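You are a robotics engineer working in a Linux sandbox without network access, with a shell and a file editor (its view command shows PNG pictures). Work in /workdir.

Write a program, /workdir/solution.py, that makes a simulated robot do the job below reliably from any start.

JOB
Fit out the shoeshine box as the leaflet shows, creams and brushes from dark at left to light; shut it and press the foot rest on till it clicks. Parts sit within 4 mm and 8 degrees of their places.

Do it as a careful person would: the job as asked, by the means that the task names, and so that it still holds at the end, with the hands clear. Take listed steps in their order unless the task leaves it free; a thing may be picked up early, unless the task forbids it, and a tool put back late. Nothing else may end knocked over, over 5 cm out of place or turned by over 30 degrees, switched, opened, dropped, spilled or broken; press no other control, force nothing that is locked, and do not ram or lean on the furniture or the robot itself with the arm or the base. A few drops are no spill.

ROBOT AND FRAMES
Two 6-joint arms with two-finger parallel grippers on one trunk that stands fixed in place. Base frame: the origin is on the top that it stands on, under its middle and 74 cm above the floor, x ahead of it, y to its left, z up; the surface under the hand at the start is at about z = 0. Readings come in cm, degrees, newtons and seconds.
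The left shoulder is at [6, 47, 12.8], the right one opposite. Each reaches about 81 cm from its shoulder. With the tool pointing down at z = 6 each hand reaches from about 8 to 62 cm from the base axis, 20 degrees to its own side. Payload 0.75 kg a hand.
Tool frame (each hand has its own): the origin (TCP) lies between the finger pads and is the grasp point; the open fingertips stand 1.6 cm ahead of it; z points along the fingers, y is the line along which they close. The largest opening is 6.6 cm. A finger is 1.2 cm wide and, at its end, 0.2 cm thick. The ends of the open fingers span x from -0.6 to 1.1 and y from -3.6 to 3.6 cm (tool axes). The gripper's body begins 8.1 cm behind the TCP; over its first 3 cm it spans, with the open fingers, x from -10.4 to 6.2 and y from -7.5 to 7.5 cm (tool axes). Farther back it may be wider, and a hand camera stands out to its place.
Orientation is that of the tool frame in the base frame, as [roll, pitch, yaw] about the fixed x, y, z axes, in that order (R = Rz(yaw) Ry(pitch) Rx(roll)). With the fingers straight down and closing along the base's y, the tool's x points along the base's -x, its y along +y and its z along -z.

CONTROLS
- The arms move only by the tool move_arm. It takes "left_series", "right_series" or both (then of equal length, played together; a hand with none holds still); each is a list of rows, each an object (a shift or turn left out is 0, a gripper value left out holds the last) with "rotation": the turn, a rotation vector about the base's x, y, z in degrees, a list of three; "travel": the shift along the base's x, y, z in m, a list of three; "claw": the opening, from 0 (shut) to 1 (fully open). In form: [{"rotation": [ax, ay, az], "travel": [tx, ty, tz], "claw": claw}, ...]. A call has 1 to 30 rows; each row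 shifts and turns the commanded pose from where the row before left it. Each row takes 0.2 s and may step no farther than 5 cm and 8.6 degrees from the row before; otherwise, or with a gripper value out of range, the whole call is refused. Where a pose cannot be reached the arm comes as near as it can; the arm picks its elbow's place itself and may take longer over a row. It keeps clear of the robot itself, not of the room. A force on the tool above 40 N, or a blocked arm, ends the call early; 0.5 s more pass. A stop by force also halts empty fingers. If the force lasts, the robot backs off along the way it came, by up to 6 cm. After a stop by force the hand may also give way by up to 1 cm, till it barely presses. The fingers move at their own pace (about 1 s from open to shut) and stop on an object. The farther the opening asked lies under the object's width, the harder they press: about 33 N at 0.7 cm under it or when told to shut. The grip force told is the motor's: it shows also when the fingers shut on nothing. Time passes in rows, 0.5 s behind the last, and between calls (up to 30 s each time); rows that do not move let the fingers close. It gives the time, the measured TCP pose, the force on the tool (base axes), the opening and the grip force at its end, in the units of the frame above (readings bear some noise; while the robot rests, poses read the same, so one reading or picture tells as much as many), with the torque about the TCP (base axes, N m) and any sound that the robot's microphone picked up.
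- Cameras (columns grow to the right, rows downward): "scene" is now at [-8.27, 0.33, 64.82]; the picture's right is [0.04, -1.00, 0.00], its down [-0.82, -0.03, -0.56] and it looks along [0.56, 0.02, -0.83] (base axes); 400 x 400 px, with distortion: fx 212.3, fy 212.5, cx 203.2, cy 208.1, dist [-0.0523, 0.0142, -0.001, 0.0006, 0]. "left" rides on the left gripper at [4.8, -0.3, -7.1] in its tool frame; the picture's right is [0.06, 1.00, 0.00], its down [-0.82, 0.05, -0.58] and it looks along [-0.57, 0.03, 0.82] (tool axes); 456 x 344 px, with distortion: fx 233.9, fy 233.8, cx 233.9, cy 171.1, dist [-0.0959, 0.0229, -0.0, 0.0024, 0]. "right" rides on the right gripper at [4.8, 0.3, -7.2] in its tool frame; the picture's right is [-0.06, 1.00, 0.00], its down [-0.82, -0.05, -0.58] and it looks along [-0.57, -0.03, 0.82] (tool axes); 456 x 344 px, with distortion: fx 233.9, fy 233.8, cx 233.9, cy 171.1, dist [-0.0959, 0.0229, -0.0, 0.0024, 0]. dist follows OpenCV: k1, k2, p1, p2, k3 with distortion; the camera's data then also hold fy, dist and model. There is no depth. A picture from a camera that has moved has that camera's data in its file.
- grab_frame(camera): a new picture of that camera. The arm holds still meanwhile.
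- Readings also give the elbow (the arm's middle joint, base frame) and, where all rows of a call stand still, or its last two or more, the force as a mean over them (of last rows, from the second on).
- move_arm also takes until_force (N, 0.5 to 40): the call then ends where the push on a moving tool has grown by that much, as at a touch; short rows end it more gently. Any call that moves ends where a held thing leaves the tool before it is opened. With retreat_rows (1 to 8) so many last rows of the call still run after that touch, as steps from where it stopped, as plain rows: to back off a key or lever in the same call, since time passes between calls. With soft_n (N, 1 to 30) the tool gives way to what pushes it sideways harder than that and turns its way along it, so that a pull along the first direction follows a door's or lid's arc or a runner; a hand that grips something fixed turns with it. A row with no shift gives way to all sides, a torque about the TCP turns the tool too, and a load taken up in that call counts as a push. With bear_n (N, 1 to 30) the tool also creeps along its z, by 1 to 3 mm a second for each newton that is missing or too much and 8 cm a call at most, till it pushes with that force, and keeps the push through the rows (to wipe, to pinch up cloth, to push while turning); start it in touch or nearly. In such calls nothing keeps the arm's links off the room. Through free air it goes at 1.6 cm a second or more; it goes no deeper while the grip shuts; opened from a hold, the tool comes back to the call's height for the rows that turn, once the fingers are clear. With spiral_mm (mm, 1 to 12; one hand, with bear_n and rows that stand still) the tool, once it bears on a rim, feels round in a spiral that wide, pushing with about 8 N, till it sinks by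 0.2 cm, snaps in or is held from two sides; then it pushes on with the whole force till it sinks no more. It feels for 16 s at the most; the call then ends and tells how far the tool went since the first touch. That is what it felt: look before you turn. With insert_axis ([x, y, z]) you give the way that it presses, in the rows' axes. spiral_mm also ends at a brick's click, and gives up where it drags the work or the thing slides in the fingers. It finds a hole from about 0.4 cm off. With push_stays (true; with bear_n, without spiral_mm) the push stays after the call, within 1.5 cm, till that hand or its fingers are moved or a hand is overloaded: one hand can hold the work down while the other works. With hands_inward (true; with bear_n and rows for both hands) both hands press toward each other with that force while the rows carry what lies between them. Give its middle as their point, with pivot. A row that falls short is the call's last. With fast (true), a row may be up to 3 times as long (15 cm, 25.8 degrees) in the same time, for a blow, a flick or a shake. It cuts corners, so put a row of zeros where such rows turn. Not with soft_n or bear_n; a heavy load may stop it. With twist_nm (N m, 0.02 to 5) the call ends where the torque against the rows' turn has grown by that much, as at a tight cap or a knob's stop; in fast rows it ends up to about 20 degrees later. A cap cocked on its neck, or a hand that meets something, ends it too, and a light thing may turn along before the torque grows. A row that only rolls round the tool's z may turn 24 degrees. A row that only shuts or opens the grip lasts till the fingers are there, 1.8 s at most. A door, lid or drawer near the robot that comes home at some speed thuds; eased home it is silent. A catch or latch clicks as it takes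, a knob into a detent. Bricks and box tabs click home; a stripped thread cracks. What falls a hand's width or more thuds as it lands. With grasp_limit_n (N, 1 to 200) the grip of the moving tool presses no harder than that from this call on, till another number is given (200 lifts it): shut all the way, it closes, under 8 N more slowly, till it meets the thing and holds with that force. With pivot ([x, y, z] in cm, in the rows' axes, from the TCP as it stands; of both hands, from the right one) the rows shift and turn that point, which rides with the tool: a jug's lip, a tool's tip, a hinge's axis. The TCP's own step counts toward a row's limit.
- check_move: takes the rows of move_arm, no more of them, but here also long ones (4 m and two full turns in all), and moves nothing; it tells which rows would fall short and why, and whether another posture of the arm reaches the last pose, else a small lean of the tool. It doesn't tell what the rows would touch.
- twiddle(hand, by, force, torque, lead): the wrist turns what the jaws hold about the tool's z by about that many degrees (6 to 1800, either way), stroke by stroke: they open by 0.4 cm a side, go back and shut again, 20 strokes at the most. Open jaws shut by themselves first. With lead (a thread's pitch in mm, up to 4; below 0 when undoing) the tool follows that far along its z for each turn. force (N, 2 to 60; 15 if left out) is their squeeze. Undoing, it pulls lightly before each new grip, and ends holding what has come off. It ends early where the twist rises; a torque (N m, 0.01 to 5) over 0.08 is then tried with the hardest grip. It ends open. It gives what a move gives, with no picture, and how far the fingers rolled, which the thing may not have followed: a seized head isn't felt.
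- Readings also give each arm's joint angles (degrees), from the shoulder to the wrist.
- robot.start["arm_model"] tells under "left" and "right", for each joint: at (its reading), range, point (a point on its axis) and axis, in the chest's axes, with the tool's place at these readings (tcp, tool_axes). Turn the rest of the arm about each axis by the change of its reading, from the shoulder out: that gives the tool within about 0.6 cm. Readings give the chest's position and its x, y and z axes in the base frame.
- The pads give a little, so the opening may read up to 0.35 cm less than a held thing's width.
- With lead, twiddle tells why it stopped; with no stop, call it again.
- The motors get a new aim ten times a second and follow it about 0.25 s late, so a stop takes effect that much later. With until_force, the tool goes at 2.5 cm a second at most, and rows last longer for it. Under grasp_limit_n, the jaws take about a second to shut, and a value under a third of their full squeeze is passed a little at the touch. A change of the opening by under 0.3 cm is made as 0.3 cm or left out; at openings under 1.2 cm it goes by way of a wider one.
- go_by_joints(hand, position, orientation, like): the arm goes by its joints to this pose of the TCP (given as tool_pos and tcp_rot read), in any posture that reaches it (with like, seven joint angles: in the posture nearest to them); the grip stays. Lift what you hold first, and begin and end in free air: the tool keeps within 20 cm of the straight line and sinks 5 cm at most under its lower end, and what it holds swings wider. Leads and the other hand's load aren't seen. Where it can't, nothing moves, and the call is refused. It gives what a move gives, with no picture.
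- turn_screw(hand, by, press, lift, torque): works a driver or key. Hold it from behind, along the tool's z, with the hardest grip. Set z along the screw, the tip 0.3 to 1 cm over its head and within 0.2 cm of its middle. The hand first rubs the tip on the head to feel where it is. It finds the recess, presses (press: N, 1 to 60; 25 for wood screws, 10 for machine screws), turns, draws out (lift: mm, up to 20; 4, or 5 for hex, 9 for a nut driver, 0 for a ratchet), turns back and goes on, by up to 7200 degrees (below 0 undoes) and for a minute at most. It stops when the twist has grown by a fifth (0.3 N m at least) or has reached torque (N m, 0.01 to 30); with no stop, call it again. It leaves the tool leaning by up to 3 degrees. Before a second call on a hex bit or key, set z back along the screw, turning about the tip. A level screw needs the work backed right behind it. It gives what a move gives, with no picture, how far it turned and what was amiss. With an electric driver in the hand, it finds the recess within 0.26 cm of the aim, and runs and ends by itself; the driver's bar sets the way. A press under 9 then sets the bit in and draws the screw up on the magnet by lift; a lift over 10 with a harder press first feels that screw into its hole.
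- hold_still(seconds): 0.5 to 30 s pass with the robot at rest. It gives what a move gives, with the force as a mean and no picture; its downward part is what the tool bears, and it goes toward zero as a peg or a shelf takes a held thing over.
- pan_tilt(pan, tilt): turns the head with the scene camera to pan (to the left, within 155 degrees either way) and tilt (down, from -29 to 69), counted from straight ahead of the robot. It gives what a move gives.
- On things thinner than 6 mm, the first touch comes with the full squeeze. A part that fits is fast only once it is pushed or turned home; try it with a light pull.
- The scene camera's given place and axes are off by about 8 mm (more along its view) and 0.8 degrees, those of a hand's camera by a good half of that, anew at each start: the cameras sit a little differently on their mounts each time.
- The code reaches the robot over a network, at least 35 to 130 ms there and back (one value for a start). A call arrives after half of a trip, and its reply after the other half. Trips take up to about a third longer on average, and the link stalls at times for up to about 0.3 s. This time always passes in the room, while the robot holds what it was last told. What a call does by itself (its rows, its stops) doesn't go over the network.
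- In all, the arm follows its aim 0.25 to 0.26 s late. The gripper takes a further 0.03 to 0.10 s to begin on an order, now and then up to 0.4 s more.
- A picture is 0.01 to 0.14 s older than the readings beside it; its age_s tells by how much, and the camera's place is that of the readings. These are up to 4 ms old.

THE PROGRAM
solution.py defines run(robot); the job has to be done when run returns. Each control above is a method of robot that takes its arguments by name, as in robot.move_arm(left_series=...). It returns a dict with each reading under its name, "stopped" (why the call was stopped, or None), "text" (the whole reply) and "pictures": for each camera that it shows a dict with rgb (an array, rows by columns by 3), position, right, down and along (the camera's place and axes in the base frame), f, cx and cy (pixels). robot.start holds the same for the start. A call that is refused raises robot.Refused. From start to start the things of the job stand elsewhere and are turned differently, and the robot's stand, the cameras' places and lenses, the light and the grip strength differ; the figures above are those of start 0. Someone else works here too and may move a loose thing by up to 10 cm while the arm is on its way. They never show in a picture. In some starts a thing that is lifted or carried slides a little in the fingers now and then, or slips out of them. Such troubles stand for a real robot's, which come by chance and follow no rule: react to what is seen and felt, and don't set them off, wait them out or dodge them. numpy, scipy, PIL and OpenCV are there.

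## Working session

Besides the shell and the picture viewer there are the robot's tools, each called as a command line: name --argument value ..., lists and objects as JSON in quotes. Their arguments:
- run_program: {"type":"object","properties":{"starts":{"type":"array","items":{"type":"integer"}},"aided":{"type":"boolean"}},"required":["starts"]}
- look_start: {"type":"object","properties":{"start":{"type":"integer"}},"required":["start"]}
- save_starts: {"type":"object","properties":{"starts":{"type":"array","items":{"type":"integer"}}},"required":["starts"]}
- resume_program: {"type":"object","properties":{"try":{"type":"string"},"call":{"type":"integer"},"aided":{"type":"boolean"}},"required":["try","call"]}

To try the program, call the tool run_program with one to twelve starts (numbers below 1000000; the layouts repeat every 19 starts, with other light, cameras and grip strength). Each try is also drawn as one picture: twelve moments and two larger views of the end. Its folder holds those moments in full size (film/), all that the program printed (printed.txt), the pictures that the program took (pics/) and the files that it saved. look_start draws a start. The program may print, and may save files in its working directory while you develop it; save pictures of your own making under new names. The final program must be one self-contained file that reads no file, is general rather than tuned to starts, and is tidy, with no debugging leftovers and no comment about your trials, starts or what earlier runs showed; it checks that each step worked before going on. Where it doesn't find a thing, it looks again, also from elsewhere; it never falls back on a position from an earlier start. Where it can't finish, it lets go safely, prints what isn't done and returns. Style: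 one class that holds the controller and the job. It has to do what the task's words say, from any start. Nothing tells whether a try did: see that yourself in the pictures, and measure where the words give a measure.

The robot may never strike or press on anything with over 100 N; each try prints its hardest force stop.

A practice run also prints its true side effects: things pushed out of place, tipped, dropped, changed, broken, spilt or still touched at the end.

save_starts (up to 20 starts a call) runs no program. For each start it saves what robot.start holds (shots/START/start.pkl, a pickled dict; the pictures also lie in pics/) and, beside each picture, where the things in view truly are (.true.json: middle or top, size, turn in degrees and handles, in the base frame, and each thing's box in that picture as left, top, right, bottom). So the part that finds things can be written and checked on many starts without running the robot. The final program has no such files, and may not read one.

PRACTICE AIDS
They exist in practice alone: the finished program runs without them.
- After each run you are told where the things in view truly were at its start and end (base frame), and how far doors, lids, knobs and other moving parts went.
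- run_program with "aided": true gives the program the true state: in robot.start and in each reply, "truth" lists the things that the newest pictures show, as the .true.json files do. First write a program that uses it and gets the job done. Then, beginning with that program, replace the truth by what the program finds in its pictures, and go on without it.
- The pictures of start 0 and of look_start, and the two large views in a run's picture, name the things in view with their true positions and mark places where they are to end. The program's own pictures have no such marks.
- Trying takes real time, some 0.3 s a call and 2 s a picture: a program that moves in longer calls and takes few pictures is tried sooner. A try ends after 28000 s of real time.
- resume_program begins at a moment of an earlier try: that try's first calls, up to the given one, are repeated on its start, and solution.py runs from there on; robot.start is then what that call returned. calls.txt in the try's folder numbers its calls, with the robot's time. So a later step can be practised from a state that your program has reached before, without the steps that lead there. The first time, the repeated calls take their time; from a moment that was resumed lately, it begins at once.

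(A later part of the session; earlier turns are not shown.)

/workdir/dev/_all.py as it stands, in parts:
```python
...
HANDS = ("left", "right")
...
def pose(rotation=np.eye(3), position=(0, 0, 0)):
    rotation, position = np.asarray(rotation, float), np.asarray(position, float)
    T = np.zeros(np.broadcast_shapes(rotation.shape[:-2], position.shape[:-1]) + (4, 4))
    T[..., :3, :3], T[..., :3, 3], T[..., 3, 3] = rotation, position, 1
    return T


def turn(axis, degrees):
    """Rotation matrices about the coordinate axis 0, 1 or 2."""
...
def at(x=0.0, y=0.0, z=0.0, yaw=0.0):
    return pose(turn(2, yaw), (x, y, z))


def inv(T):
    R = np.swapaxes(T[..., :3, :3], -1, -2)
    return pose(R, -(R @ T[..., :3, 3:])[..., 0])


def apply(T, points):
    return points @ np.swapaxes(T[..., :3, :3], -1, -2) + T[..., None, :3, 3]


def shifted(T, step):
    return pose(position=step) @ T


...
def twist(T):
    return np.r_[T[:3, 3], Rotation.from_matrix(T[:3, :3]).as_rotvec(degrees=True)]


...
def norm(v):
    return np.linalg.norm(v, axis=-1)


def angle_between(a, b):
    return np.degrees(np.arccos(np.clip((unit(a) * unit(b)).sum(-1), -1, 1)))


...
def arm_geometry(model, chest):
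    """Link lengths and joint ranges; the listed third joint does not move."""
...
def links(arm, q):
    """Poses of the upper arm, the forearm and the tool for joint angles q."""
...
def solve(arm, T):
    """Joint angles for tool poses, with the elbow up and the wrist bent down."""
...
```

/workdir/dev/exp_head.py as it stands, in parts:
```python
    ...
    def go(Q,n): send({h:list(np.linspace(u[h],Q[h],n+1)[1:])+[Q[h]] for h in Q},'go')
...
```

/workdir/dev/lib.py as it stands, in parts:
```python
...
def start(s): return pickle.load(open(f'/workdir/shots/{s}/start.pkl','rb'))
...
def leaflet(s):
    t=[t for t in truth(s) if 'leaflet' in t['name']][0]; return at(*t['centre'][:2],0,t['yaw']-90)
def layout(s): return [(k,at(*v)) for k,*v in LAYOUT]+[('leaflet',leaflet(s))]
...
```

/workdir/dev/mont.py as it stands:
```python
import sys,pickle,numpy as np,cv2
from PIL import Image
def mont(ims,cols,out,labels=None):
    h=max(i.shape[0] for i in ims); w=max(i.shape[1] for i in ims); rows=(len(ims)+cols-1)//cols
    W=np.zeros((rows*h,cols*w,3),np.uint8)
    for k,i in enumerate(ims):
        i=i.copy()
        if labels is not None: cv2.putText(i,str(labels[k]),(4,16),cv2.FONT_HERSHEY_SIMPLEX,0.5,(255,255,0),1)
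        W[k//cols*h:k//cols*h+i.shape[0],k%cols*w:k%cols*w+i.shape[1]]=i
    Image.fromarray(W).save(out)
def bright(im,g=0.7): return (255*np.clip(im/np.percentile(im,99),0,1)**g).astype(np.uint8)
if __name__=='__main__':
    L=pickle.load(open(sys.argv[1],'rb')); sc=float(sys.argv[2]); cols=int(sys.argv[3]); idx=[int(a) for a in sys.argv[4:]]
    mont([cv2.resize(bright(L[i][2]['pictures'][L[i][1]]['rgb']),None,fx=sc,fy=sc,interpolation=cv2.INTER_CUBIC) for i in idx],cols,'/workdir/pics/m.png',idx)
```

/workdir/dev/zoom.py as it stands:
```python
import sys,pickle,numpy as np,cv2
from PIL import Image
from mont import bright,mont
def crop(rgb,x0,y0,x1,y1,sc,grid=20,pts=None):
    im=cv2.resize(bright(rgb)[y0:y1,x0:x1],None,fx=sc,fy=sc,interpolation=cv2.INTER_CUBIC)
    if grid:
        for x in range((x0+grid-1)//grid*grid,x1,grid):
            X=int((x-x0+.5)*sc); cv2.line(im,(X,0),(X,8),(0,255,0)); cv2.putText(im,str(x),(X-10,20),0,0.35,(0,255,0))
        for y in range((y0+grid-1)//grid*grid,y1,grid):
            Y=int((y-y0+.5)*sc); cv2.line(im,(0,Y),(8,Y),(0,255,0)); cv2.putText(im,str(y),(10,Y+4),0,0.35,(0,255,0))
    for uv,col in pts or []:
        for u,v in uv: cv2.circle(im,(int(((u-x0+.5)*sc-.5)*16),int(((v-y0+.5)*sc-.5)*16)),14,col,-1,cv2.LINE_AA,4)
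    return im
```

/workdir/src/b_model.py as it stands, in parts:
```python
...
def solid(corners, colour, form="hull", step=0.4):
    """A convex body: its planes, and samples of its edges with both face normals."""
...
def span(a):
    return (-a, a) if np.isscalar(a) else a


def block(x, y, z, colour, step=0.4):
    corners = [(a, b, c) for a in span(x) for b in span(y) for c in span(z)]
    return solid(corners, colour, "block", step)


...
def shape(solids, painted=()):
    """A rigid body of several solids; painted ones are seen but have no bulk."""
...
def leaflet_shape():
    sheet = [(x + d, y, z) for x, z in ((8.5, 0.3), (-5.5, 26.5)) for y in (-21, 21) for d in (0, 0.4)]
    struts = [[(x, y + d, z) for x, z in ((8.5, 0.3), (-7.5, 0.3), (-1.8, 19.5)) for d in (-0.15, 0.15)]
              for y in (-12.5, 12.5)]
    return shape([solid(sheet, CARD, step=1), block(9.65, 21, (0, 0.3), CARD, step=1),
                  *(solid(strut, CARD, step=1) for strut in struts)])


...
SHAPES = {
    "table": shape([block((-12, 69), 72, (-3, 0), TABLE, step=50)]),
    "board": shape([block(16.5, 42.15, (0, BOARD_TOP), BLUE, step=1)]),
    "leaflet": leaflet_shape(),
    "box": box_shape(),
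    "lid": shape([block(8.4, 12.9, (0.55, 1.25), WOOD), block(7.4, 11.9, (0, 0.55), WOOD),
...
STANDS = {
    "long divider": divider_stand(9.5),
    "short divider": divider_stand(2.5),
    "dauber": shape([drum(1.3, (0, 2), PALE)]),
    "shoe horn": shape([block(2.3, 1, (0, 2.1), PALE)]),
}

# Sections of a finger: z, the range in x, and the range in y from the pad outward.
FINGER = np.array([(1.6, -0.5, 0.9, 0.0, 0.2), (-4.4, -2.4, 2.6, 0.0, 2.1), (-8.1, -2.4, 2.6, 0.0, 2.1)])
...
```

View /workdir/pics/m.png

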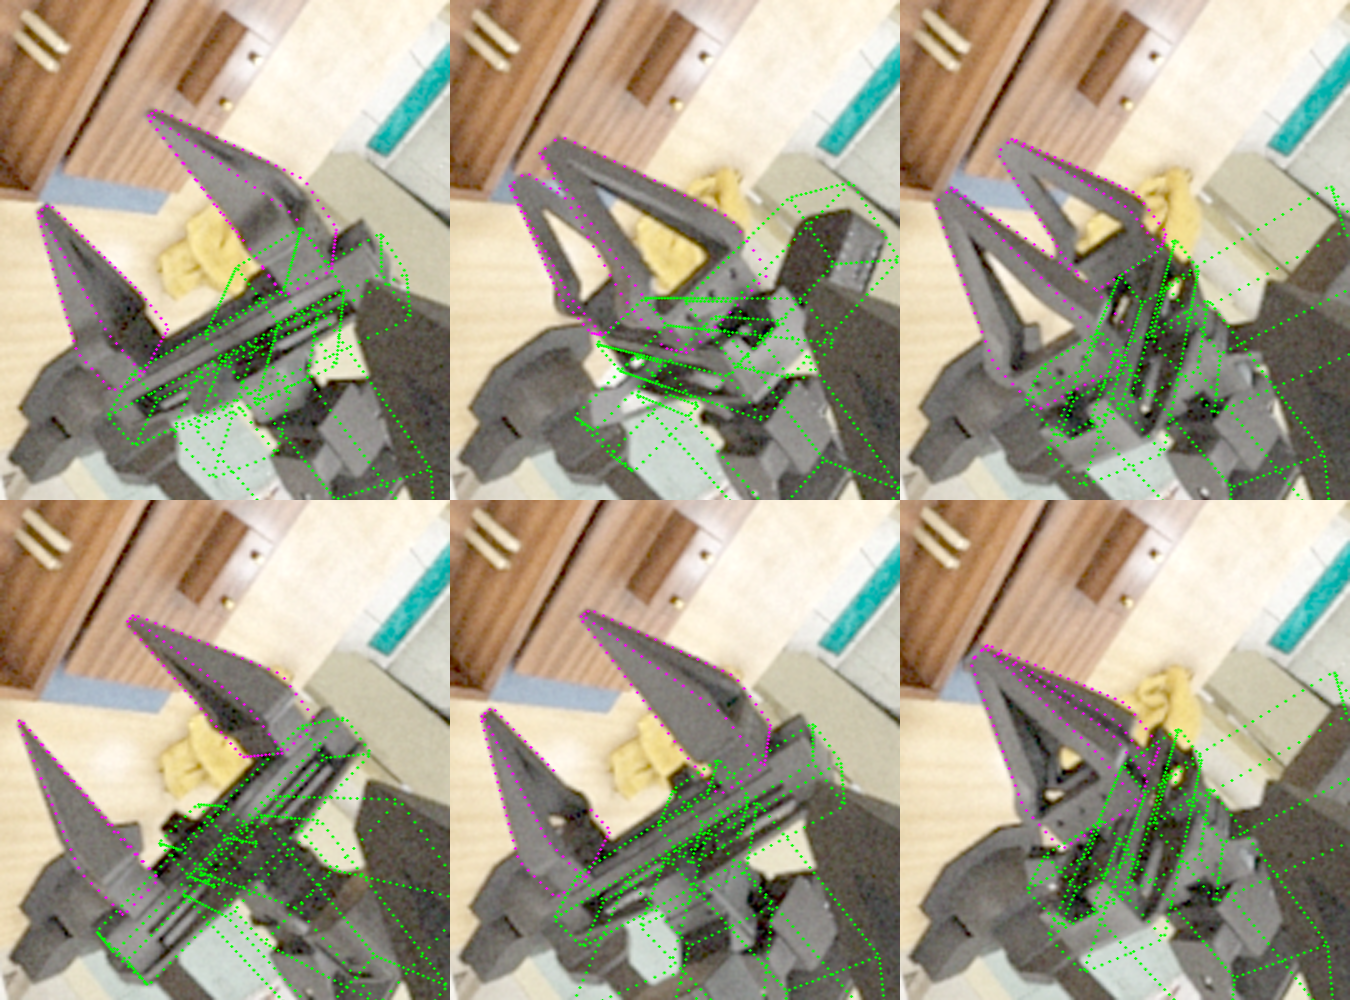

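```bash
cd /workdir
python3 - <<'E'
s=open('src/b_model.py').read()
s=s.replace('''    sheet = [(x + d, y, z) for x, z in ((8.5, 0.3), (-5.5, 26.5)) for y in (-21, 21) for d in (0, 0.4)]
''','''    sheet = apply(pose(turn(1, -28), (8.7, 0, 0.2)),
                  np.array([(x, y, z) for x in span(0.2) for y in span(21) for z in (0, 29.7)]))
''').replace('solid(sheet, CARD, step=1)','solid(sheet, CARD, "slab", step=1)')
a=s.index('# Sections of a finger'); 
s=s[:a]+'''# Sections of a finger: z, the range in x, and the range in y from its tip's pad outward.
FINGER = np.array([(1.6, -0.11, 0.89, 0.0, 0.15), (-4.4, -2.3, 2.1, 0.62, 2.75),
                   (-8.1, -2.3, 2.1, 0.3, 2.2)])
PINCH = np.array([0.35, 0, 1.1])  # the middle of the fingers' hold, in the tool frame
WIDEST = 6.61
PALM = (((-2, 2), (-7.5, 7.5), (-10.3, -8.1)), ((-10.4, -2), (-2.4, 2.4), (-13, -8.3)),
        ((2, 6.2), (-1.6, 1.6), (-11, -8.3)), ((-3, 3), (-3, 3), (-22, -10.3)))
UPPER_ARM = (((-2.3, 2.3), (-3, 3), (5, 32.3)), ((2.3, 8.5), (-3, 3), (27.7, 32.3)))
FOREARM = (((0, 30), (-2.7, 2.7), (-2.5, 2.5)),)


@lru_cache(maxsize=256)
def fingers_shape(width, grown=0.0, sections=3):
    """The fingers at an opening, in the tool frame."""
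    sections = FINGER[:sections] + grown * np.array([1, -1, 1, -1, 1])
    return shape([solid([(x, side * (width / 2 + y), z) for z, *s in sections
                         for x in s[:2] for y in s[2:]], ROBOT, step=0.25) for side in (-1, 1)])


@lru_cache(maxsize=16)
def link_shape(blocks, grown=0.0):
    return shape([block(*(np.add(side, (-grown, grown)) for side in sides), ROBOT, step=50)
                  for sides in blocks])


def filling(blocks):
    """Balls (x, y, z, radius) that fill some blocks."""
    balls = []
    for low, high in np.swapaxes(np.array(blocks, float), 1, 2):
        radius = (high - low).min() / 2
        axes = [np.linspace(a + radius, b - radius, max(2, int((b - a) / radius / 1.3 + 0.3)))
                if b - a > 2.6 * radius else [(a + b) / 2] for a, b in zip(low, high)]
        balls += [(x, y, z, 1.15 * radius) for x in axes[0] for y in axes[1] for z in axes[2]]
    return np.array(balls)


def finger_filling():
    """Balls along the finger on the +y side, its pad at y = 0."""
    balls = []
    for z in (1.5, 1.1, 0.6, 0.1, -0.5, -1.1, -1.8, -2.6, -3.5, -4.4, -5.6, -7):
        x0, x1, y0, y1 = (np.interp(-z, -FINGER[:, 0], column) for column in FINGER[:, 1:].T)
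        radius = (y1 - y0) / 2
        balls += [(x, y0 + radius, z, radius) for x in np.linspace(x0 + radius, x1 - radius, 3)]
        balls += [(x, y1 - 0.08, z, 0.08) for x in (x0 + 0.08, x1 - 0.08)]
    return np.array(balls)


FINGER_BALLS, PALM_BALLS = finger_filling(), filling(PALM)
UPPER_BALLS, FORE_BALLS = filling(UPPER_ARM), filling(FOREARM)


def finger_balls(width):
    """The balls of both fingers, one set for each opening given."""
    finger = FINGER_BALLS + np.asarray(width)[..., None, None] * (0, 0.5, 0, 0)
    return np.concatenate([finger, finger * (1, -1, 1, 1)], -2)


def distance(body, points):
    """Signed distance of points from a solid; for a hull, a lower bound of it."""
    if body.form in ("hull", "slab"):
        d = points @ body.planes[:, :3].T + body.planes[:, 3]
    else:
        d = np.abs(points - body.centre) - body.half
    if body.form == "hull":
        return d.max(-1)
    if body.form == "drum":
        d = np.c_[norm(points[:, :2] - body.centre[:2]) - body.half[0], d[:, 2]]
    return norm(np.maximum(d, 0)) + np.minimum(d.max(-1), 0)


def clearance(obstacles, poses, balls, limit):
    """For each pose, the room (up to limit) between its balls and a list of (shape, pose)."""
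    centres = apply(poses, balls[..., :3])
    points = centres.reshape(-1, 3)
    radii = np.broadcast_to(balls[..., 3], centres.shape[:-1]).ravel()
    room = np.full(len(points), float(limit))
    columns, reach = np.ascontiguousarray(points.T), radii + limit
    for body, T in obstacles:
        centre, half = apply(T, body.centre)[0], np.abs(T[:3, :3]) @ body.half
        near = np.nonzero(np.abs(columns[2] - centre[2]) < half[2] + reach)[0]
        for k in (1, 0):
            near = near[np.abs(columns[k, near] - centre[k]) < half[k] + reach[near]]
        local, size, far = (points[near] - T[:3, 3]) @ T[:3, :3], radii[near], reach[near]
        for part in body.solids if len(near) else ():
            k = part.half.argmin()
            close = np.nonzero(np.abs(local[:, k] - part.centre[k]) < part.half[k] + far)[0]
            gap = distance(part, local[close]) - size[close]
            room[near[close]] = np.minimum(room[near[close]], gap)
    return room.reshape(centres.shape[:-1]).min(-1)
'''
open('src/b_model.py','w').write(s)
E
cat > src/e_plan.py <<'E'


# ---------------------------------------------------------------- planning

def handling(turns, pinches, gates=(), drops=(0.1,), tilts=((0, 0),)):
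    """How a kind of part is handled.

    turns: in how many ways, about its z, it looks the same.
    pinches: (closing axis, width, cost, points) of the places where it can be held.
    gates: the heights over its seat at which it enters something tight.
    drops, tilts: the heights and the tilts (axis, degrees) at which it may be let go."""
    releases = [(pose(turn(axis, tilt), (0, 0, drop + 2 * np.radians(abs(tilt)))),
                 drop * (0.3 if gates else 1) + 0.04 * abs(tilt))
                for drop in drops for axis, tilt in tilts]
    return SimpleNamespace(turns=pose(turn(2, np.arange(turns) * 360 / turns)), pinches=pinches,
                           gates=gates, releases=releases)


def spots(xs, ys, zs):
    return [(x, y, z) for x in xs for y in ys for z in zs]


JAR = handling(24, [(0, 4.7, 0.1, [(0, 0, 4.3)]), (0, 4.54, 0, [(0, 0, 2.4)])], drops=(0.1, 0.5))
BRUSH = handling(2, [(0, 4, 0, spots([0], (-3.6, -2.4, -1.2, 0, 1.2, 2.4, 3.6), [2.7]))],
                 drops=(0.1, 0.5, 0.9), tilts=[(1, tilt) for tilt in (0, -3, 3, -6, 6)])
HANDLING = {
    "long divider": handling(1, [(0, 0.6, 0, spots([0], (-10.5, -9, -7.5, -6.5, 6.5, 7.5, 9, 10.5), (2, 2.8)))],
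                             gates=(6.6, 4), drops=(0.1, 1.5)),
    "short divider": handling(2, [(0, 0.6, 0, spots([0], (-2.2, -1.1, 0, 1.1, 2.2), (2, 2.8)))],
                              gates=(4,), drops=(0.1, 1.5)),
    "black cream": JAR, "brown cream": JAR, "white cream": JAR,
    "black brush": BRUSH, "cream brush": BRUSH,
    "lid": handling(2, [(0, 4, 0, spots([0], (-1, 0, 1), [2.8]))], gates=(0.55,), drops=(0,)),
    "foot rest": handling(1, [(0, 4, 0, spots([0], (-2.6, -1.8), [1.1]))], gates=(1.05,), drops=(0.3,)),
    "dauber": handling(24, [(0, 2.5, 0, [(0, 0, 6.9)]), (0, 1.16, 0.5, [(0, 0, 4)])],
                       gates=(2.5,), drops=(0.1, 1)),
    "shoe horn": handling(2, [(1, 0.4, 0, spots([0], [0], (3.5, 5, 6.5, 8, 9.2)))],
                          gates=(3.5,), drops=(0.1, 1.5)),
}
# The leaflet's steps: the part, what it sits on, and its place there.
STEPS = (
    ("long divider", "box", at(0, 0, 0.8)),
    ("short divider", "box", at(-3.9, -4, 0.8, 90)),
    ("short divider", "box", at(-3.9, 4, 0.8, 90)),
    ("short divider", "box", at(3.9, 0, 0.8, 90)),
    ("black cream", "box", at(-3.9, -8.1, 0.8)),
    ("brown cream", "box", at(-3.9, 0, 0.8)),
    ("white cream", "box", at(-3.9, 8.1, 0.8)),
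    ("black brush", "box", at(3.9, -6.15, 0.8)),
    ("cream brush", "box", at(3.9, 6.15, 0.8)),
    ("lid", "box", at(0, 0, 6.85)),
    ("foot rest", "lid", at(0, 0, 4.45)),
    ("dauber", "box", at(-3.2, 14.9, 0.5)),
    ("dauber", "box", at(3.2, 14.9, 0.5)),
    ("shoe horn", "box", at(0, -14.85, 0.5)),
)

LOWEST = np.array([-170, -60, 27, -168, 12, -168])
HIGHEST = np.array([170, 67, 150, 168, 108, 168])
EASY = np.array([10, 6, 14, 15, 15, 15])  # a joint this far inside its range costs nothing
LEVERS = np.array([1, 1, 0.8, 0.35, 0.35, 0.25])  # cm that the hand moves for a degree
ARM_ROOM, PALM_ROOM = (1.0, 3.0), (0.7, 2.2)  # the least room, and ample room
STANDOFF = 6.0
HANDOVER_COST = 2.5


def strain(room, least, ample):
    """Nothing with ample room, 1 with the least that is allowed, infinite below that."""
    return np.where(room < least, np.inf, (np.maximum(ample - room, 0) / (ample - least)) ** 2)


def posture_cost(q):
    return strain(np.minimum(q - LOWEST, HIGHEST - q), 0, EASY).sum(-1)


def arm_clearance(obstacles, upper, fore):
    return np.minimum(clearance(obstacles, upper, UPPER_BALLS, ARM_ROOM[1]),
                      clearance(obstacles, fore, FORE_BALLS, ARM_ROOM[1]))


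def reach_cost(arm, stations, width, obstacles, finger_room):
    """The cost of the worst of some tool poses, for many such sets (the first index is the station's)."""
    q = solve(arm, np.array(stations))
    leaps = np.abs(np.diff(q, axis=0)).max((0, 2), initial=0) > 45
    costs = posture_cost(q) + np.where(leaps, np.inf, 0)
    width = np.broadcast_to(width, q.shape[1])
    for angles, cost in zip(q, costs):
        for check in (
                lambda k: strain(arm_clearance(obstacles, *links(arm, angles[k])[:2]), *ARM_ROOM),
                lambda k: strain(clearance(obstacles, links(arm, angles[k])[2], PALM_BALLS, PALM_ROOM[1]), *PALM_ROOM),
                lambda k: strain(clearance(obstacles, links(arm, angles[k])[2], finger_balls(width[k]),
                                           finger_room[1]), *finger_room)):
            left = np.isfinite(costs).all(0)
            cost[left] += check(left)
    return costs.max(0)


@lru_cache(maxsize=None)
def grasps(kind):
    """Tool poses in the part's frame that hold it, with their widths and costs."""
    poses, widths, costs, body = [], [], [], SHAPES[kind]
    for axis, width, cost, points in HANDLING[kind].pinches:
        facing = np.roll(np.eye(3), axis - 1, 0) @ turn(1, np.arange(0, 360, 10))
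        for point in points:
            for flip in (0, 180):
                poses += list(pose(facing @ turn(2, flip), point) @ at(*-PINCH))
                widths += [width] * len(facing)
                costs += [cost + 0.08 * norm(point - body.centre)] * len(facing)
    poses, widths, costs, itself = np.array(poses), np.array(widths), np.array(costs), [(body, at())]
    keep = ((clearance(itself, poses, finger_balls(widths + 0.7), 1) > 0.28)
            & (clearance(itself, poses, PALM_BALLS, 2) > 1))
    return SimpleNamespace(poses=poses[keep], widths=widths[keep], costs=costs[keep])


def all_grasps(kind):
    """The same for each of the turns in which the part looks alike."""
    table, turns = grasps(kind), HANDLING[kind].turns
    return SimpleNamespace(poses=(turns[:, None] @ table.poses).reshape(-1, 4, 4),
                           widths=np.tile(table.widths, len(turns)), costs=np.tile(table.costs, len(turns)))


def backed(T, length):
    return T @ at(z=-length)


def picking_cost(arm, tools, widths, obstacles, rise):
    stations = [tools, backed(tools, STANDOFF / 2), backed(tools, STANDOFF), shifted(tools, rise * Z)]
    return reach_cost(arm, stations, widths + 0.6, obstacles, (0.15, 0.9))


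def placing_cost(arm, kind, seat, rise, grips, widths, obstacles):
    """For each grip, the least cost of putting the part on its seat, and the pose to let go in."""
    turns = HANDLING[kind].turns
    best, where = np.full(len(grips), np.inf), np.zeros((len(grips), 4, 4))
    for release, extra in HANDLING[kind].releases:
        tools = ((release @ turns)[:, None] @ grips).reshape(-1, 4, 4)
        stations = [seat @ shifted(tools, height * Z) for height in np.array([0, 0.4, 1]) * (rise - release[2, 3])]
        cost = extra + reach_cost(arm, stations, np.tile(widths + 0.4, len(turns)), obstacles, (0.05, 0.6))
        cost = cost.reshape(len(turns), -1) + (0.3 * np.arange(2)[:, None] if len(turns) == 2 else 0)
        better = cost.min(0) < best
        best[better], where[better] = cost.min(0)[better], (release @ turns)[cost.argmin(0)][better]
    return best, where


def sharing_cost(grip, width, others, widths):
    """The cost of a second hand taking hold beside a first that then draws back."""
    first = [(body, backed(grip, back)) for back in (0, STANDOFF)
             for body in (fingers_shape(round(width + 1, 1)), link_shape(PALM))]
    cost = np.zeros(len(others))
    for back in (0, STANDOFF / 2, STANDOFF):
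        left = np.isfinite(cost)
        tools = backed(others[left], back)
        cost[left] = np.maximum(cost[left], strain(clearance(first, tools, PALM_BALLS, 3.5), 1.5, 3.5) + strain(
            clearance(first, tools, finger_balls(widths[left] + 1.2), 1.5), 0.5, 1.5))
    return cost


@lru_cache(maxsize=1)
def attitudes():
    return Rotation.random(1500, random_state=0).as_matrix()


def meeting(giver, grip, taker, other, places, obstacles):
    """The least cost of a hand-over at one of some places, and the part's pose there."""
    parts = pose(attitudes()[:, None], places).reshape(-1, 4, 4) @ at(*-(grip[:3, 3] + other[:3, 3]) / 2)
    sides = ((giver, grip), (taker, other))
    ease = 0.02 * parts[:, 2, 3] + 0.002 * angle_between(parts[:, :3, 2], Z)
    rough = ease + sum(posture_cost(solve(arm, backed(parts @ G, back))) for arm, G in sides for back in (0, STANDOFF))
    few = np.argsort(rough)[:150]
    cost = ease[few] + sum(reach_cost(arm, [parts[few] @ G, backed(parts[few] @ G, STANDOFF)], WIDEST, obstacles, (3, 5))
                           for arm, G in sides)
    return cost.min(), parts[few[cost.argmin()]]


def viewpoints(mount, target, distances, tilts):
    """Tool poses from which the hand's camera has a point in the free part of its picture."""
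    toward = turn(2, np.arange(0, 360, 20))[:, None] @ turn(1, 180 - np.array(tilts))
    eyes = pose(toward, target).reshape(-1, 1, 4, 4) @ pose(position=-np.outer(distances, Z))
    return eyes.reshape(-1, 1, 4, 4) @ pose(turn(2, np.arange(0, 360, 20)) @ turn(0, -15)) @ inv(mount)


def resample(points, lengths, shares):
    along = np.r_[0, np.cumsum(lengths + 1e-9)]
    return np.stack([np.interp(shares * along[-1], along, column) for column in points.T], -1)


def best_route(arm, routes, load, obstacles):
    """Of some routes through joint space with the same ends, the roomiest short one."""
    lengths = norm(np.diff(routes, axis=1) * LEVERS)
    count = int(lengths.sum(1).max() / 2.5) + 8
    q = np.array([resample(route, steps, np.linspace(0, 1, count)) for route, steps in zip(routes, lengths)])
    upper, fore, tool = links(arm, q)
    cost = 0.02 * lengths.sum(1) + np.where((q < LOWEST - 5) | (q > HIGHEST + 2), np.inf, 0).sum((1, 2))
    for room, least, ample in ((arm_clearance(obstacles, upper, fore), 1.2, ARM_ROOM[1]),
                               (clearance(obstacles, tool, PALM_BALLS, 4), 1.5, 4),
                               (clearance(obstacles, tool, load, 4), 1.5, 4)):
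        least = min(least, room[0, [0, -1]].min() - 0.2)
        cost += strain(room, least, ample).mean(1) * lengths.sum(1) * 0.5
    return routes[cost.argmin()] if np.isfinite(cost.min()) else None
E
cd dev; cat > p1.py <<'E'
from lib import *
def arms(s):
    st=start(s); return {h:arm_geometry(st['arm_model'][h],np.array(st['chest position'])) for h in HANDS}
def desc(T): return 'p%s z%s cam%s'%(T[:3,3].round(1),T[:3,2].round(2),T[:3,0].round(1))
for s in map(int,sys.argv[1:]):
    A=arms(s); Lo=[[k,T,False] for k,T in layout(s)]; stands=[(STANDS[k],T) for k,T,_ in Lo if k in STANDS]
    print('START',s,twist(leaflet(s)))
    for kind,on,goal in STEPS:
        t0=time.time()
        th=[t for t in Lo if t[0]==kind and not t[2]][0]; seat=[t for t in Lo if t[0]==on][0][1]@goal
        obs=[(SHAPES[t[0]],t[1]) for t in Lo if t is not th]+stands
        g=grasps(kind); G=all_grasps(kind); n=len(HANDLING[kind].turns); rise=(7.4-goal[2,3] if goal[2,3]<1 and abs(goal[1,3])<12 else HANDLING[kind].gates[0])+2.2
        pick={h:picking_cost(A[h],th[1]@G.poses,G.widths,obs,3)+G.costs for h in HANDS}
        pl={h:placing_cost(A[h],kind,seat,rise,g.poses,g.widths,obs) for h in HANDS}; place={h:np.tile(pl[h][0],n) for h in HANDS}
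        out='%-14s n%d'%(kind,len(G.poses))
        for h in HANDS: out+=' | %s pick %.1f(%d) place %.1f(%d) both %.1f'%(h[0],pick[h].min(),np.isfinite(pick[h]).sum(),place[h].min(),np.isfinite(pl[h][0]).sum(),(pick[h]+place[h]).min())
        print(out,'t%.1f'%(time.time()-t0))
        if len(sys.argv)==2:
          for h in HANDS:
            c=pick[h]+place[h]
            if np.isfinite(c.min()): i=c.argmin(); print('      ',h,'pick',desc(th[1]@G.poses[i]),'place',desc(seat@pl[h][1][i%len(g.poses)]@g.poses[i%len(g.poses)]))
        th[1]=seat; th[2]=True
E
python3 p1.py 0
```

```text
START 0 [19.7  5.7  0.   0.   0.  -6. ]
long divider   n758 | l pick inf(0) place 0.0(40) both inf | r pick 2.5(1) place 0.0(42) both inf t0.1
short divider  n1440 | l pick 0.0(220) place inf(0) both inf | r pick inf(0) place 0.0(86) both inf t0.1
short divider  n1440 | l pick 0.0(218) place 0.0(76) both 0.1 | r pick inf(0) place 0.5(8) both inf t0.1
       left pick p[39.2 26.   4. ] z[ 0.17 -0.   -0.98] cam[-1.   0.  -0.2] place p[43.3  3.5  4.9] z[ 0.17 -0.   -0.98] cam[-1.   0.  -0.2]
short divider  n1440 | l pick 0.0(270) place inf(0) both inf | r pick inf(0) place 0.5(26) both inf t0.1
black cream    n3456 | l pick 0.0(604) place inf(0) both inf | r pick inf(0) place 0.7(12) both inf t0.2
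brown cream    n3456 | l pick 0.0(672) place 0.5(12) both 0.7 | r pick inf(0) place 0.1(14) both inf t0.2
       left pick p[49.1 38.9  6.3] z[-0.17 -0.62 -0.77] cam[ 0.2  0.7 -0.6] place p[43.3 -0.1  7.2] z[-0.32 -0.56 -0.77] cam[ 0.4  0.7 -0.6]
white cream    n3456 | l pick 0.0(606) place 0.7(12) both 0.9 | r pick inf(0) place inf(0) both inf t0.3
       left pick p[49.  22.8  6.3] z[ 0. -0. -1.] cam[ 0. -1.  0.] place p[43.3  7.8  7.6] z[-0. -0. -1.] cam[-0.7 -0.7  0. ]
black brush    n960 | l pick 0.1(145) place inf(0) both inf | r pick inf(0) place 1.2(46) both inf t0.5
cream brush    n960 | l pick 0.1(234) place 1.2(38) both 1.4 | r pick inf(0) place inf(0) both inf t0.6
       left pick p[56.  39.2  4.6] z[ 0.   -0.17 -0.98] cam[ 0.  -1.   0.2] place p[50.5  7.4  6.1] z[ 0.1  -0.17 -0.98] cam[-0.  -1.   0.2]
lid            n132 | l pick inf(0) place 0.0(36) both inf | r pick 0.0(86) place 0.0(40) both 0.0 t0.0
       right pick p[ 49.6 -29.8   4.5] z[ 0.5  -0.   -0.87] cam[ 0.9 -0.   0.5] place p[47.  -1.4 11.3] z[ 0.    0.5  -0.87] cam[0.  0.9 0.5]
foot rest      n64 | l pick inf(0) place 0.1(5) both inf | r pick inf(0) place 0.1(9) both inf t0.0
dauber         n2976 | l pick 0.2(214) place 0.0(44) both 0.2 | r pick inf(0) place inf(0) both inf t0.2
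       left pick p[56.5 21.6  8.8] z[ 0.   -0.77 -0.64] cam[ 0.   0.6 -0.8] place p[43.8 15.   9.4] z[ 0.   -0.77 -0.64] cam[ 0.   0.6 -0.8]
dauber         n2976 | l pick 0.2(384) place 0.0(44) both 0.2 | r pick inf(0) place inf(0) both inf t0.2
       left pick p[56.5 28.   8.3] z[ 0.   -0.98 -0.17] cam[ 0.   0.2 -1. ] place p[50.2 15.4  8.9] z[ 0.   -0.98 -0.17] cam[ 0.   0.2 -1. ]
shoe horn      n664 | l pick 0.0(124) place inf(0) both inf | r pick inf(0) place 0.0(116) both inf t0.2
```

```bash
cd /workdir/dev; cat > p2.py <<'E'
from lib import *
st=start(0); A={h:arm_geometry(st['arm_model'][h],np.array(st['chest position'])) for h in HANDS}
Lo=layout(0); stands=[(STANDS[k],T) for k,T in Lo if k in STANDS]
def show(h,kind,keep,pts,width,leans,yaws=(0,),flips=(0,180)):
    T0=[T for k,T in Lo if k==kind][0]; obs=[(SHAPES[k],T) for k,T in Lo if k!=kind and (keep is None or k in keep)]+stands
    for p in pts:
     for yaw in yaws:
      for lean in leans:
        for flip in flips:
            G=pose(turn(2,yaw)@turn(0,lean)@turn(2,90+flip)@turn(1,180),p)@at(*-PINCH); T=(T0@G)[None]; q=solve(A[h],T); u,f,t=links(A[h],q)
            print(p,yaw,lean,'camz %.1f'%T[0,2,0],q[0].round(0),'arm %.1f palm %.1f fing %.2f self %.2f'%(arm_clearance(obs,u,f)[0],clearance(obs,T,PALM_BALLS,5)[0],clearance(obs,T,finger_balls(width+.6),3)[0],clearance([(SHAPES[kind],T0)],T,finger_balls(width+.7),3)[0]), 'elb back',solve(A[h],backed(T,6))[0,2].round())
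show('left','foot rest',('table','board','box','dauber','shoe horn','leaflet'),[(0,-1.8,1.1),(0,2.4,1.5)],4,(-10,-20,-30,-40,-50,-60,-70))
show('right','long divider',None,[(0,-10.5,2.8),(0,-7.5,2.8)],.6,(35,45,55,65),(0,-10),(0,))
E
python3 p2.py
```

```text
(0, -1.8, 1.1) 0 -10 camz 0.2 [ -21.   70.   11.   -9.   96. -112.] arm 3.0 palm 1.0 fing 0.54 self 0.27 elb back 11.0
(0, -1.8, 1.1) 0 -10 camz -0.2 [-21.  70.  11.  -9.  95.  67.] arm 3.0 palm 1.0 fing 0.52 self 0.28 elb back 11.0
(0, -1.8, 1.1) 0 -20 camz 0.3 [ -18.   70.   11.  -19.   92. -109.] arm 3.0 palm -0.0 fing 0.49 self 0.27 elb back 11.0
(0, -1.8, 1.1) 0 -20 camz -0.3 [-18.  70.  11. -19.  92.  70.] arm 3.0 palm 0.3 fing 0.47 self 0.28 elb back 11.0
(0, -1.8, 1.1) 0 -30 camz 0.5 [ -15.   62.   32.  -29.   80. -101.] arm 3.0 palm -1.0 fing 0.46 self 0.26 elb back 30.0
(0, -1.8, 1.1) 0 -30 camz -0.5 [-15.  62.  29. -29.  81.  78.] arm 3.0 palm -0.6 fing 0.43 self 0.27 elb back 27.0
(0, -1.8, 1.1) 0 -40 camz 0.6 [-12.  60.  40. -41.  75. -93.] arm 3.0 palm -1.2 fing 0.44 self 0.26 elb back 40.0
(0, -1.8, 1.1) 0 -40 camz -0.6 [-12.  60.  38. -40.  76.  86.] arm 3.0 palm -1.1 fing 0.40 self 0.27 elb back 39.0
(0, -1.8, 1.1) 0 -50 camz 0.8 [ -9.  60.  44. -52.  74. -85.] arm 3.0 palm -0.6 fing 0.44 self 0.27 elb back 46.0
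(0, -1.8, 1.1) 0 -50 camz -0.8 [-10.  60.  44. -52.  74.  94.] arm 3.0 palm -1.0 fing 0.39 self 0.28 elb back 45.0
(0, -1.8, 1.1) 0 -60 camz 0.9 [ -7.  62.  46. -63.  75. -77.] arm 3.0 palm -3.0 fing 0.46 self 0.27 elb back 49.0
(0, -1.8, 1.1) 0 -60 camz -0.9 [ -8.  61.  46. -63.  75. 102.] arm 3.0 palm 0.1 fing 0.40 self 0.28 elb back 48.0
(0, -1.8, 1.1) 0 -70 camz 0.9 [ -6.  65.  47. -73.  78. -71.] arm 3.0 palm -3.8 fing 0.43 self 0.26 elb back 49.0
(0, -1.8, 1.1) 0 -70 camz -0.9 [ -6.  64.  47. -73.  78. 108.] arm 3.0 palm -1.0 fing 0.43 self 0.28 elb back 49.0
(0, 2.4, 1.5) 0 -10 camz 0.2 [ -17.   69.   11.  -10.   97. -108.] arm 3.0 palm 1.1 fing 0.50 self -0.10 elb back 11.0
(0, 2.4, 1.5) 0 -10 camz -0.2 [-18.  69.  11. -10.  97.  71.] arm 3.0 palm 1.2 fing 0.50 self -0.10 elb back 11.0
(0, 2.4, 1.5) 0 -20 camz 0.3 [ -14.   60.   31.  -20.   84. -103.] arm 3.0 palm 1.0 fing 0.51 self -0.10 elb back 21.0
(0, 2.4, 1.5) 0 -20 camz -0.3 [-14.  61.  29. -19.  85.  76.] arm 3.0 palm 1.0 fing 0.50 self -0.10 elb back 14.0
(0, 2.4, 1.5) 0 -30 camz 0.5 [-11.  57.  39. -30.  79. -96.] arm 3.0 palm 1.3 fing 0.51 self -0.10 elb back 36.0
(0, 2.4, 1.5) 0 -30 camz -0.5 [-11.  58.  38. -30.  79.  83.] arm 3.0 palm 1.1 fing 0.50 self -0.10 elb back 34.0
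(0, 2.4, 1.5) 0 -40 camz 0.6 [ -8.  57.  44. -41.  76. -88.] arm 3.0 palm 2.3 fing 0.65 self -0.11 elb back 43.0
(0, 2.4, 1.5) 0 -40 camz -0.6 [ -8.  57.  44. -41.  77.  91.] arm 3.0 palm 1.9 fing 0.50 self -0.11 elb back 42.0
(0, 2.4, 1.5) 0 -50 camz 0.8 [ -5.  58.  47. -52.  76. -81.] arm 3.0 palm -0.1 fing 0.84 self -0.12 elb back 47.0
(0, 2.4, 1.5) 0 -50 camz -0.8 [ -6.  58.  47. -52.  76.  98.] arm 3.0 palm 3.2 fing 0.79 self -0.12 elb back 46.0
(0, 2.4, 1.5) 0 -60 camz 0.9 [ -3.  60.  49. -62.  78. -75.] arm 3.0 palm -2.6 fing 0.86 self -0.13 elb back 49.0
(0, 2.4, 1.5) 0 -60 camz -0.9 [ -3.  60.  49. -62.  78. 105.] arm 3.0 palm 1.4 fing 0.80 self -0.13 elb back 48.0
(0, 2.4, 1.5) 0 -70 camz 0.9 [ -2.  64.  48. -72.  81. -69.] arm 3.0 palm -4.2 fing 0.83 self -0.13 elb back 48.0
(0, 2.4, 1.5) 0 -70 camz -0.9 [ -2.  63.  49. -72.  81. 110.] arm 3.0 palm -0.6 fing 0.83 self -0.14 elb back 48.0
(0, -10.5, 2.8) 0 35 camz -0.6 [ 23.  71.  11.  32.  84. -67.] arm 3.0 palm 4.3 fing 1.19 self 0.36 elb back 11.0
(0, -10.5, 2.8) 0 45 camz -0.7 [ 20.  73.  11.  42.  80. -72.] arm 3.0 palm 4.4 fing 1.12 self 0.36 elb back 24.0
(0, -10.5, 2.8) 0 55 camz -0.8 [ 18.  68.  27.  55.  72. -84.] arm 3.0 palm 2.5 fing 1.08 self 0.36 elb back 38.0
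(0, -10.5, 2.8) 0 65 camz -0.9 [ 16.  67.  35.  67.  71. -94.] arm 3.0 palm 0.5 fing 1.06 self 0.36 elb back 44.0
(0, -10.5, 2.8) -10 35 camz -0.6 [ 23.  68.  18.  30.  75. -59.] arm 3.0 palm 3.5 fing 1.13 self 0.25 elb back 32.0
(0, -10.5, 2.8) -10 45 camz -0.7 [ 21.  59.  40.  43.  62. -73.] arm 3.0 palm 3.6 fing 1.07 self 0.25 elb back 50.0
(0, -10.5, 2.8) -10 55 camz -0.8 [ 19.  57.  49.  58.  57. -87.] arm 3.0 palm 2.5 fing 1.04 self 0.25 elb back 59.0
(0, -10.5, 2.8) -10 65 camz -0.9 [  17.   57.   55.   74.   57. -101.] arm 3.0 palm 0.5 fing 1.04 self 0.26 elb back 65.0
(0, -7.5, 2.8) 0 35 camz -0.6 [ 25.  71.  11.  32.  82. -65.] arm 3.0 palm 2.7 fing 1.64 self 0.36 elb back 11.0
(0, -7.5, 2.8) 0 45 camz -0.7 [ 23.  73.  11.  42.  78. -70.] arm 3.0 palm 2.5 fing 1.63 self 0.36 elb back 11.0
(0, -7.5, 2.8) 0 55 camz -0.8 [ 21.  76.  11.  53.  75. -75.] arm 3.0 palm 2.6 fing 1.53 self 0.36 elb back 31.0
(0, -7.5, 2.8) 0 65 camz -0.9 [ 19.  73.  23.  66.  70. -87.] arm 3.0 palm 0.8 fing 1.37 self 0.36 elb back 39.0
(0, -7.5, 2.8) -10 35 camz -0.6 [ 26.  71.  11.  28.  77. -55.] arm 3.0 palm 2.3 fing 1.56 self 0.25 elb back 11.0
(0, -7.5, 2.8) -10 45 camz -0.7 [ 24.  64.  29.  41.  64. -67.] arm 3.0 palm 1.5 fing 1.54 self 0.25 elb back 44.0
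(0, -7.5, 2.8) -10 55 camz -0.8 [ 22.  60.  43.  56.  57. -82.] arm 3.0 palm 1.4 fing 1.46 self 0.21 elb back 55.0
(0, -7.5, 2.8) -10 65 camz -0.9 [ 20.  60.  49.  72.  55. -97.] arm 3.0 palm 0.9 fing 1.34 self 0.13 elb back 62.0
```

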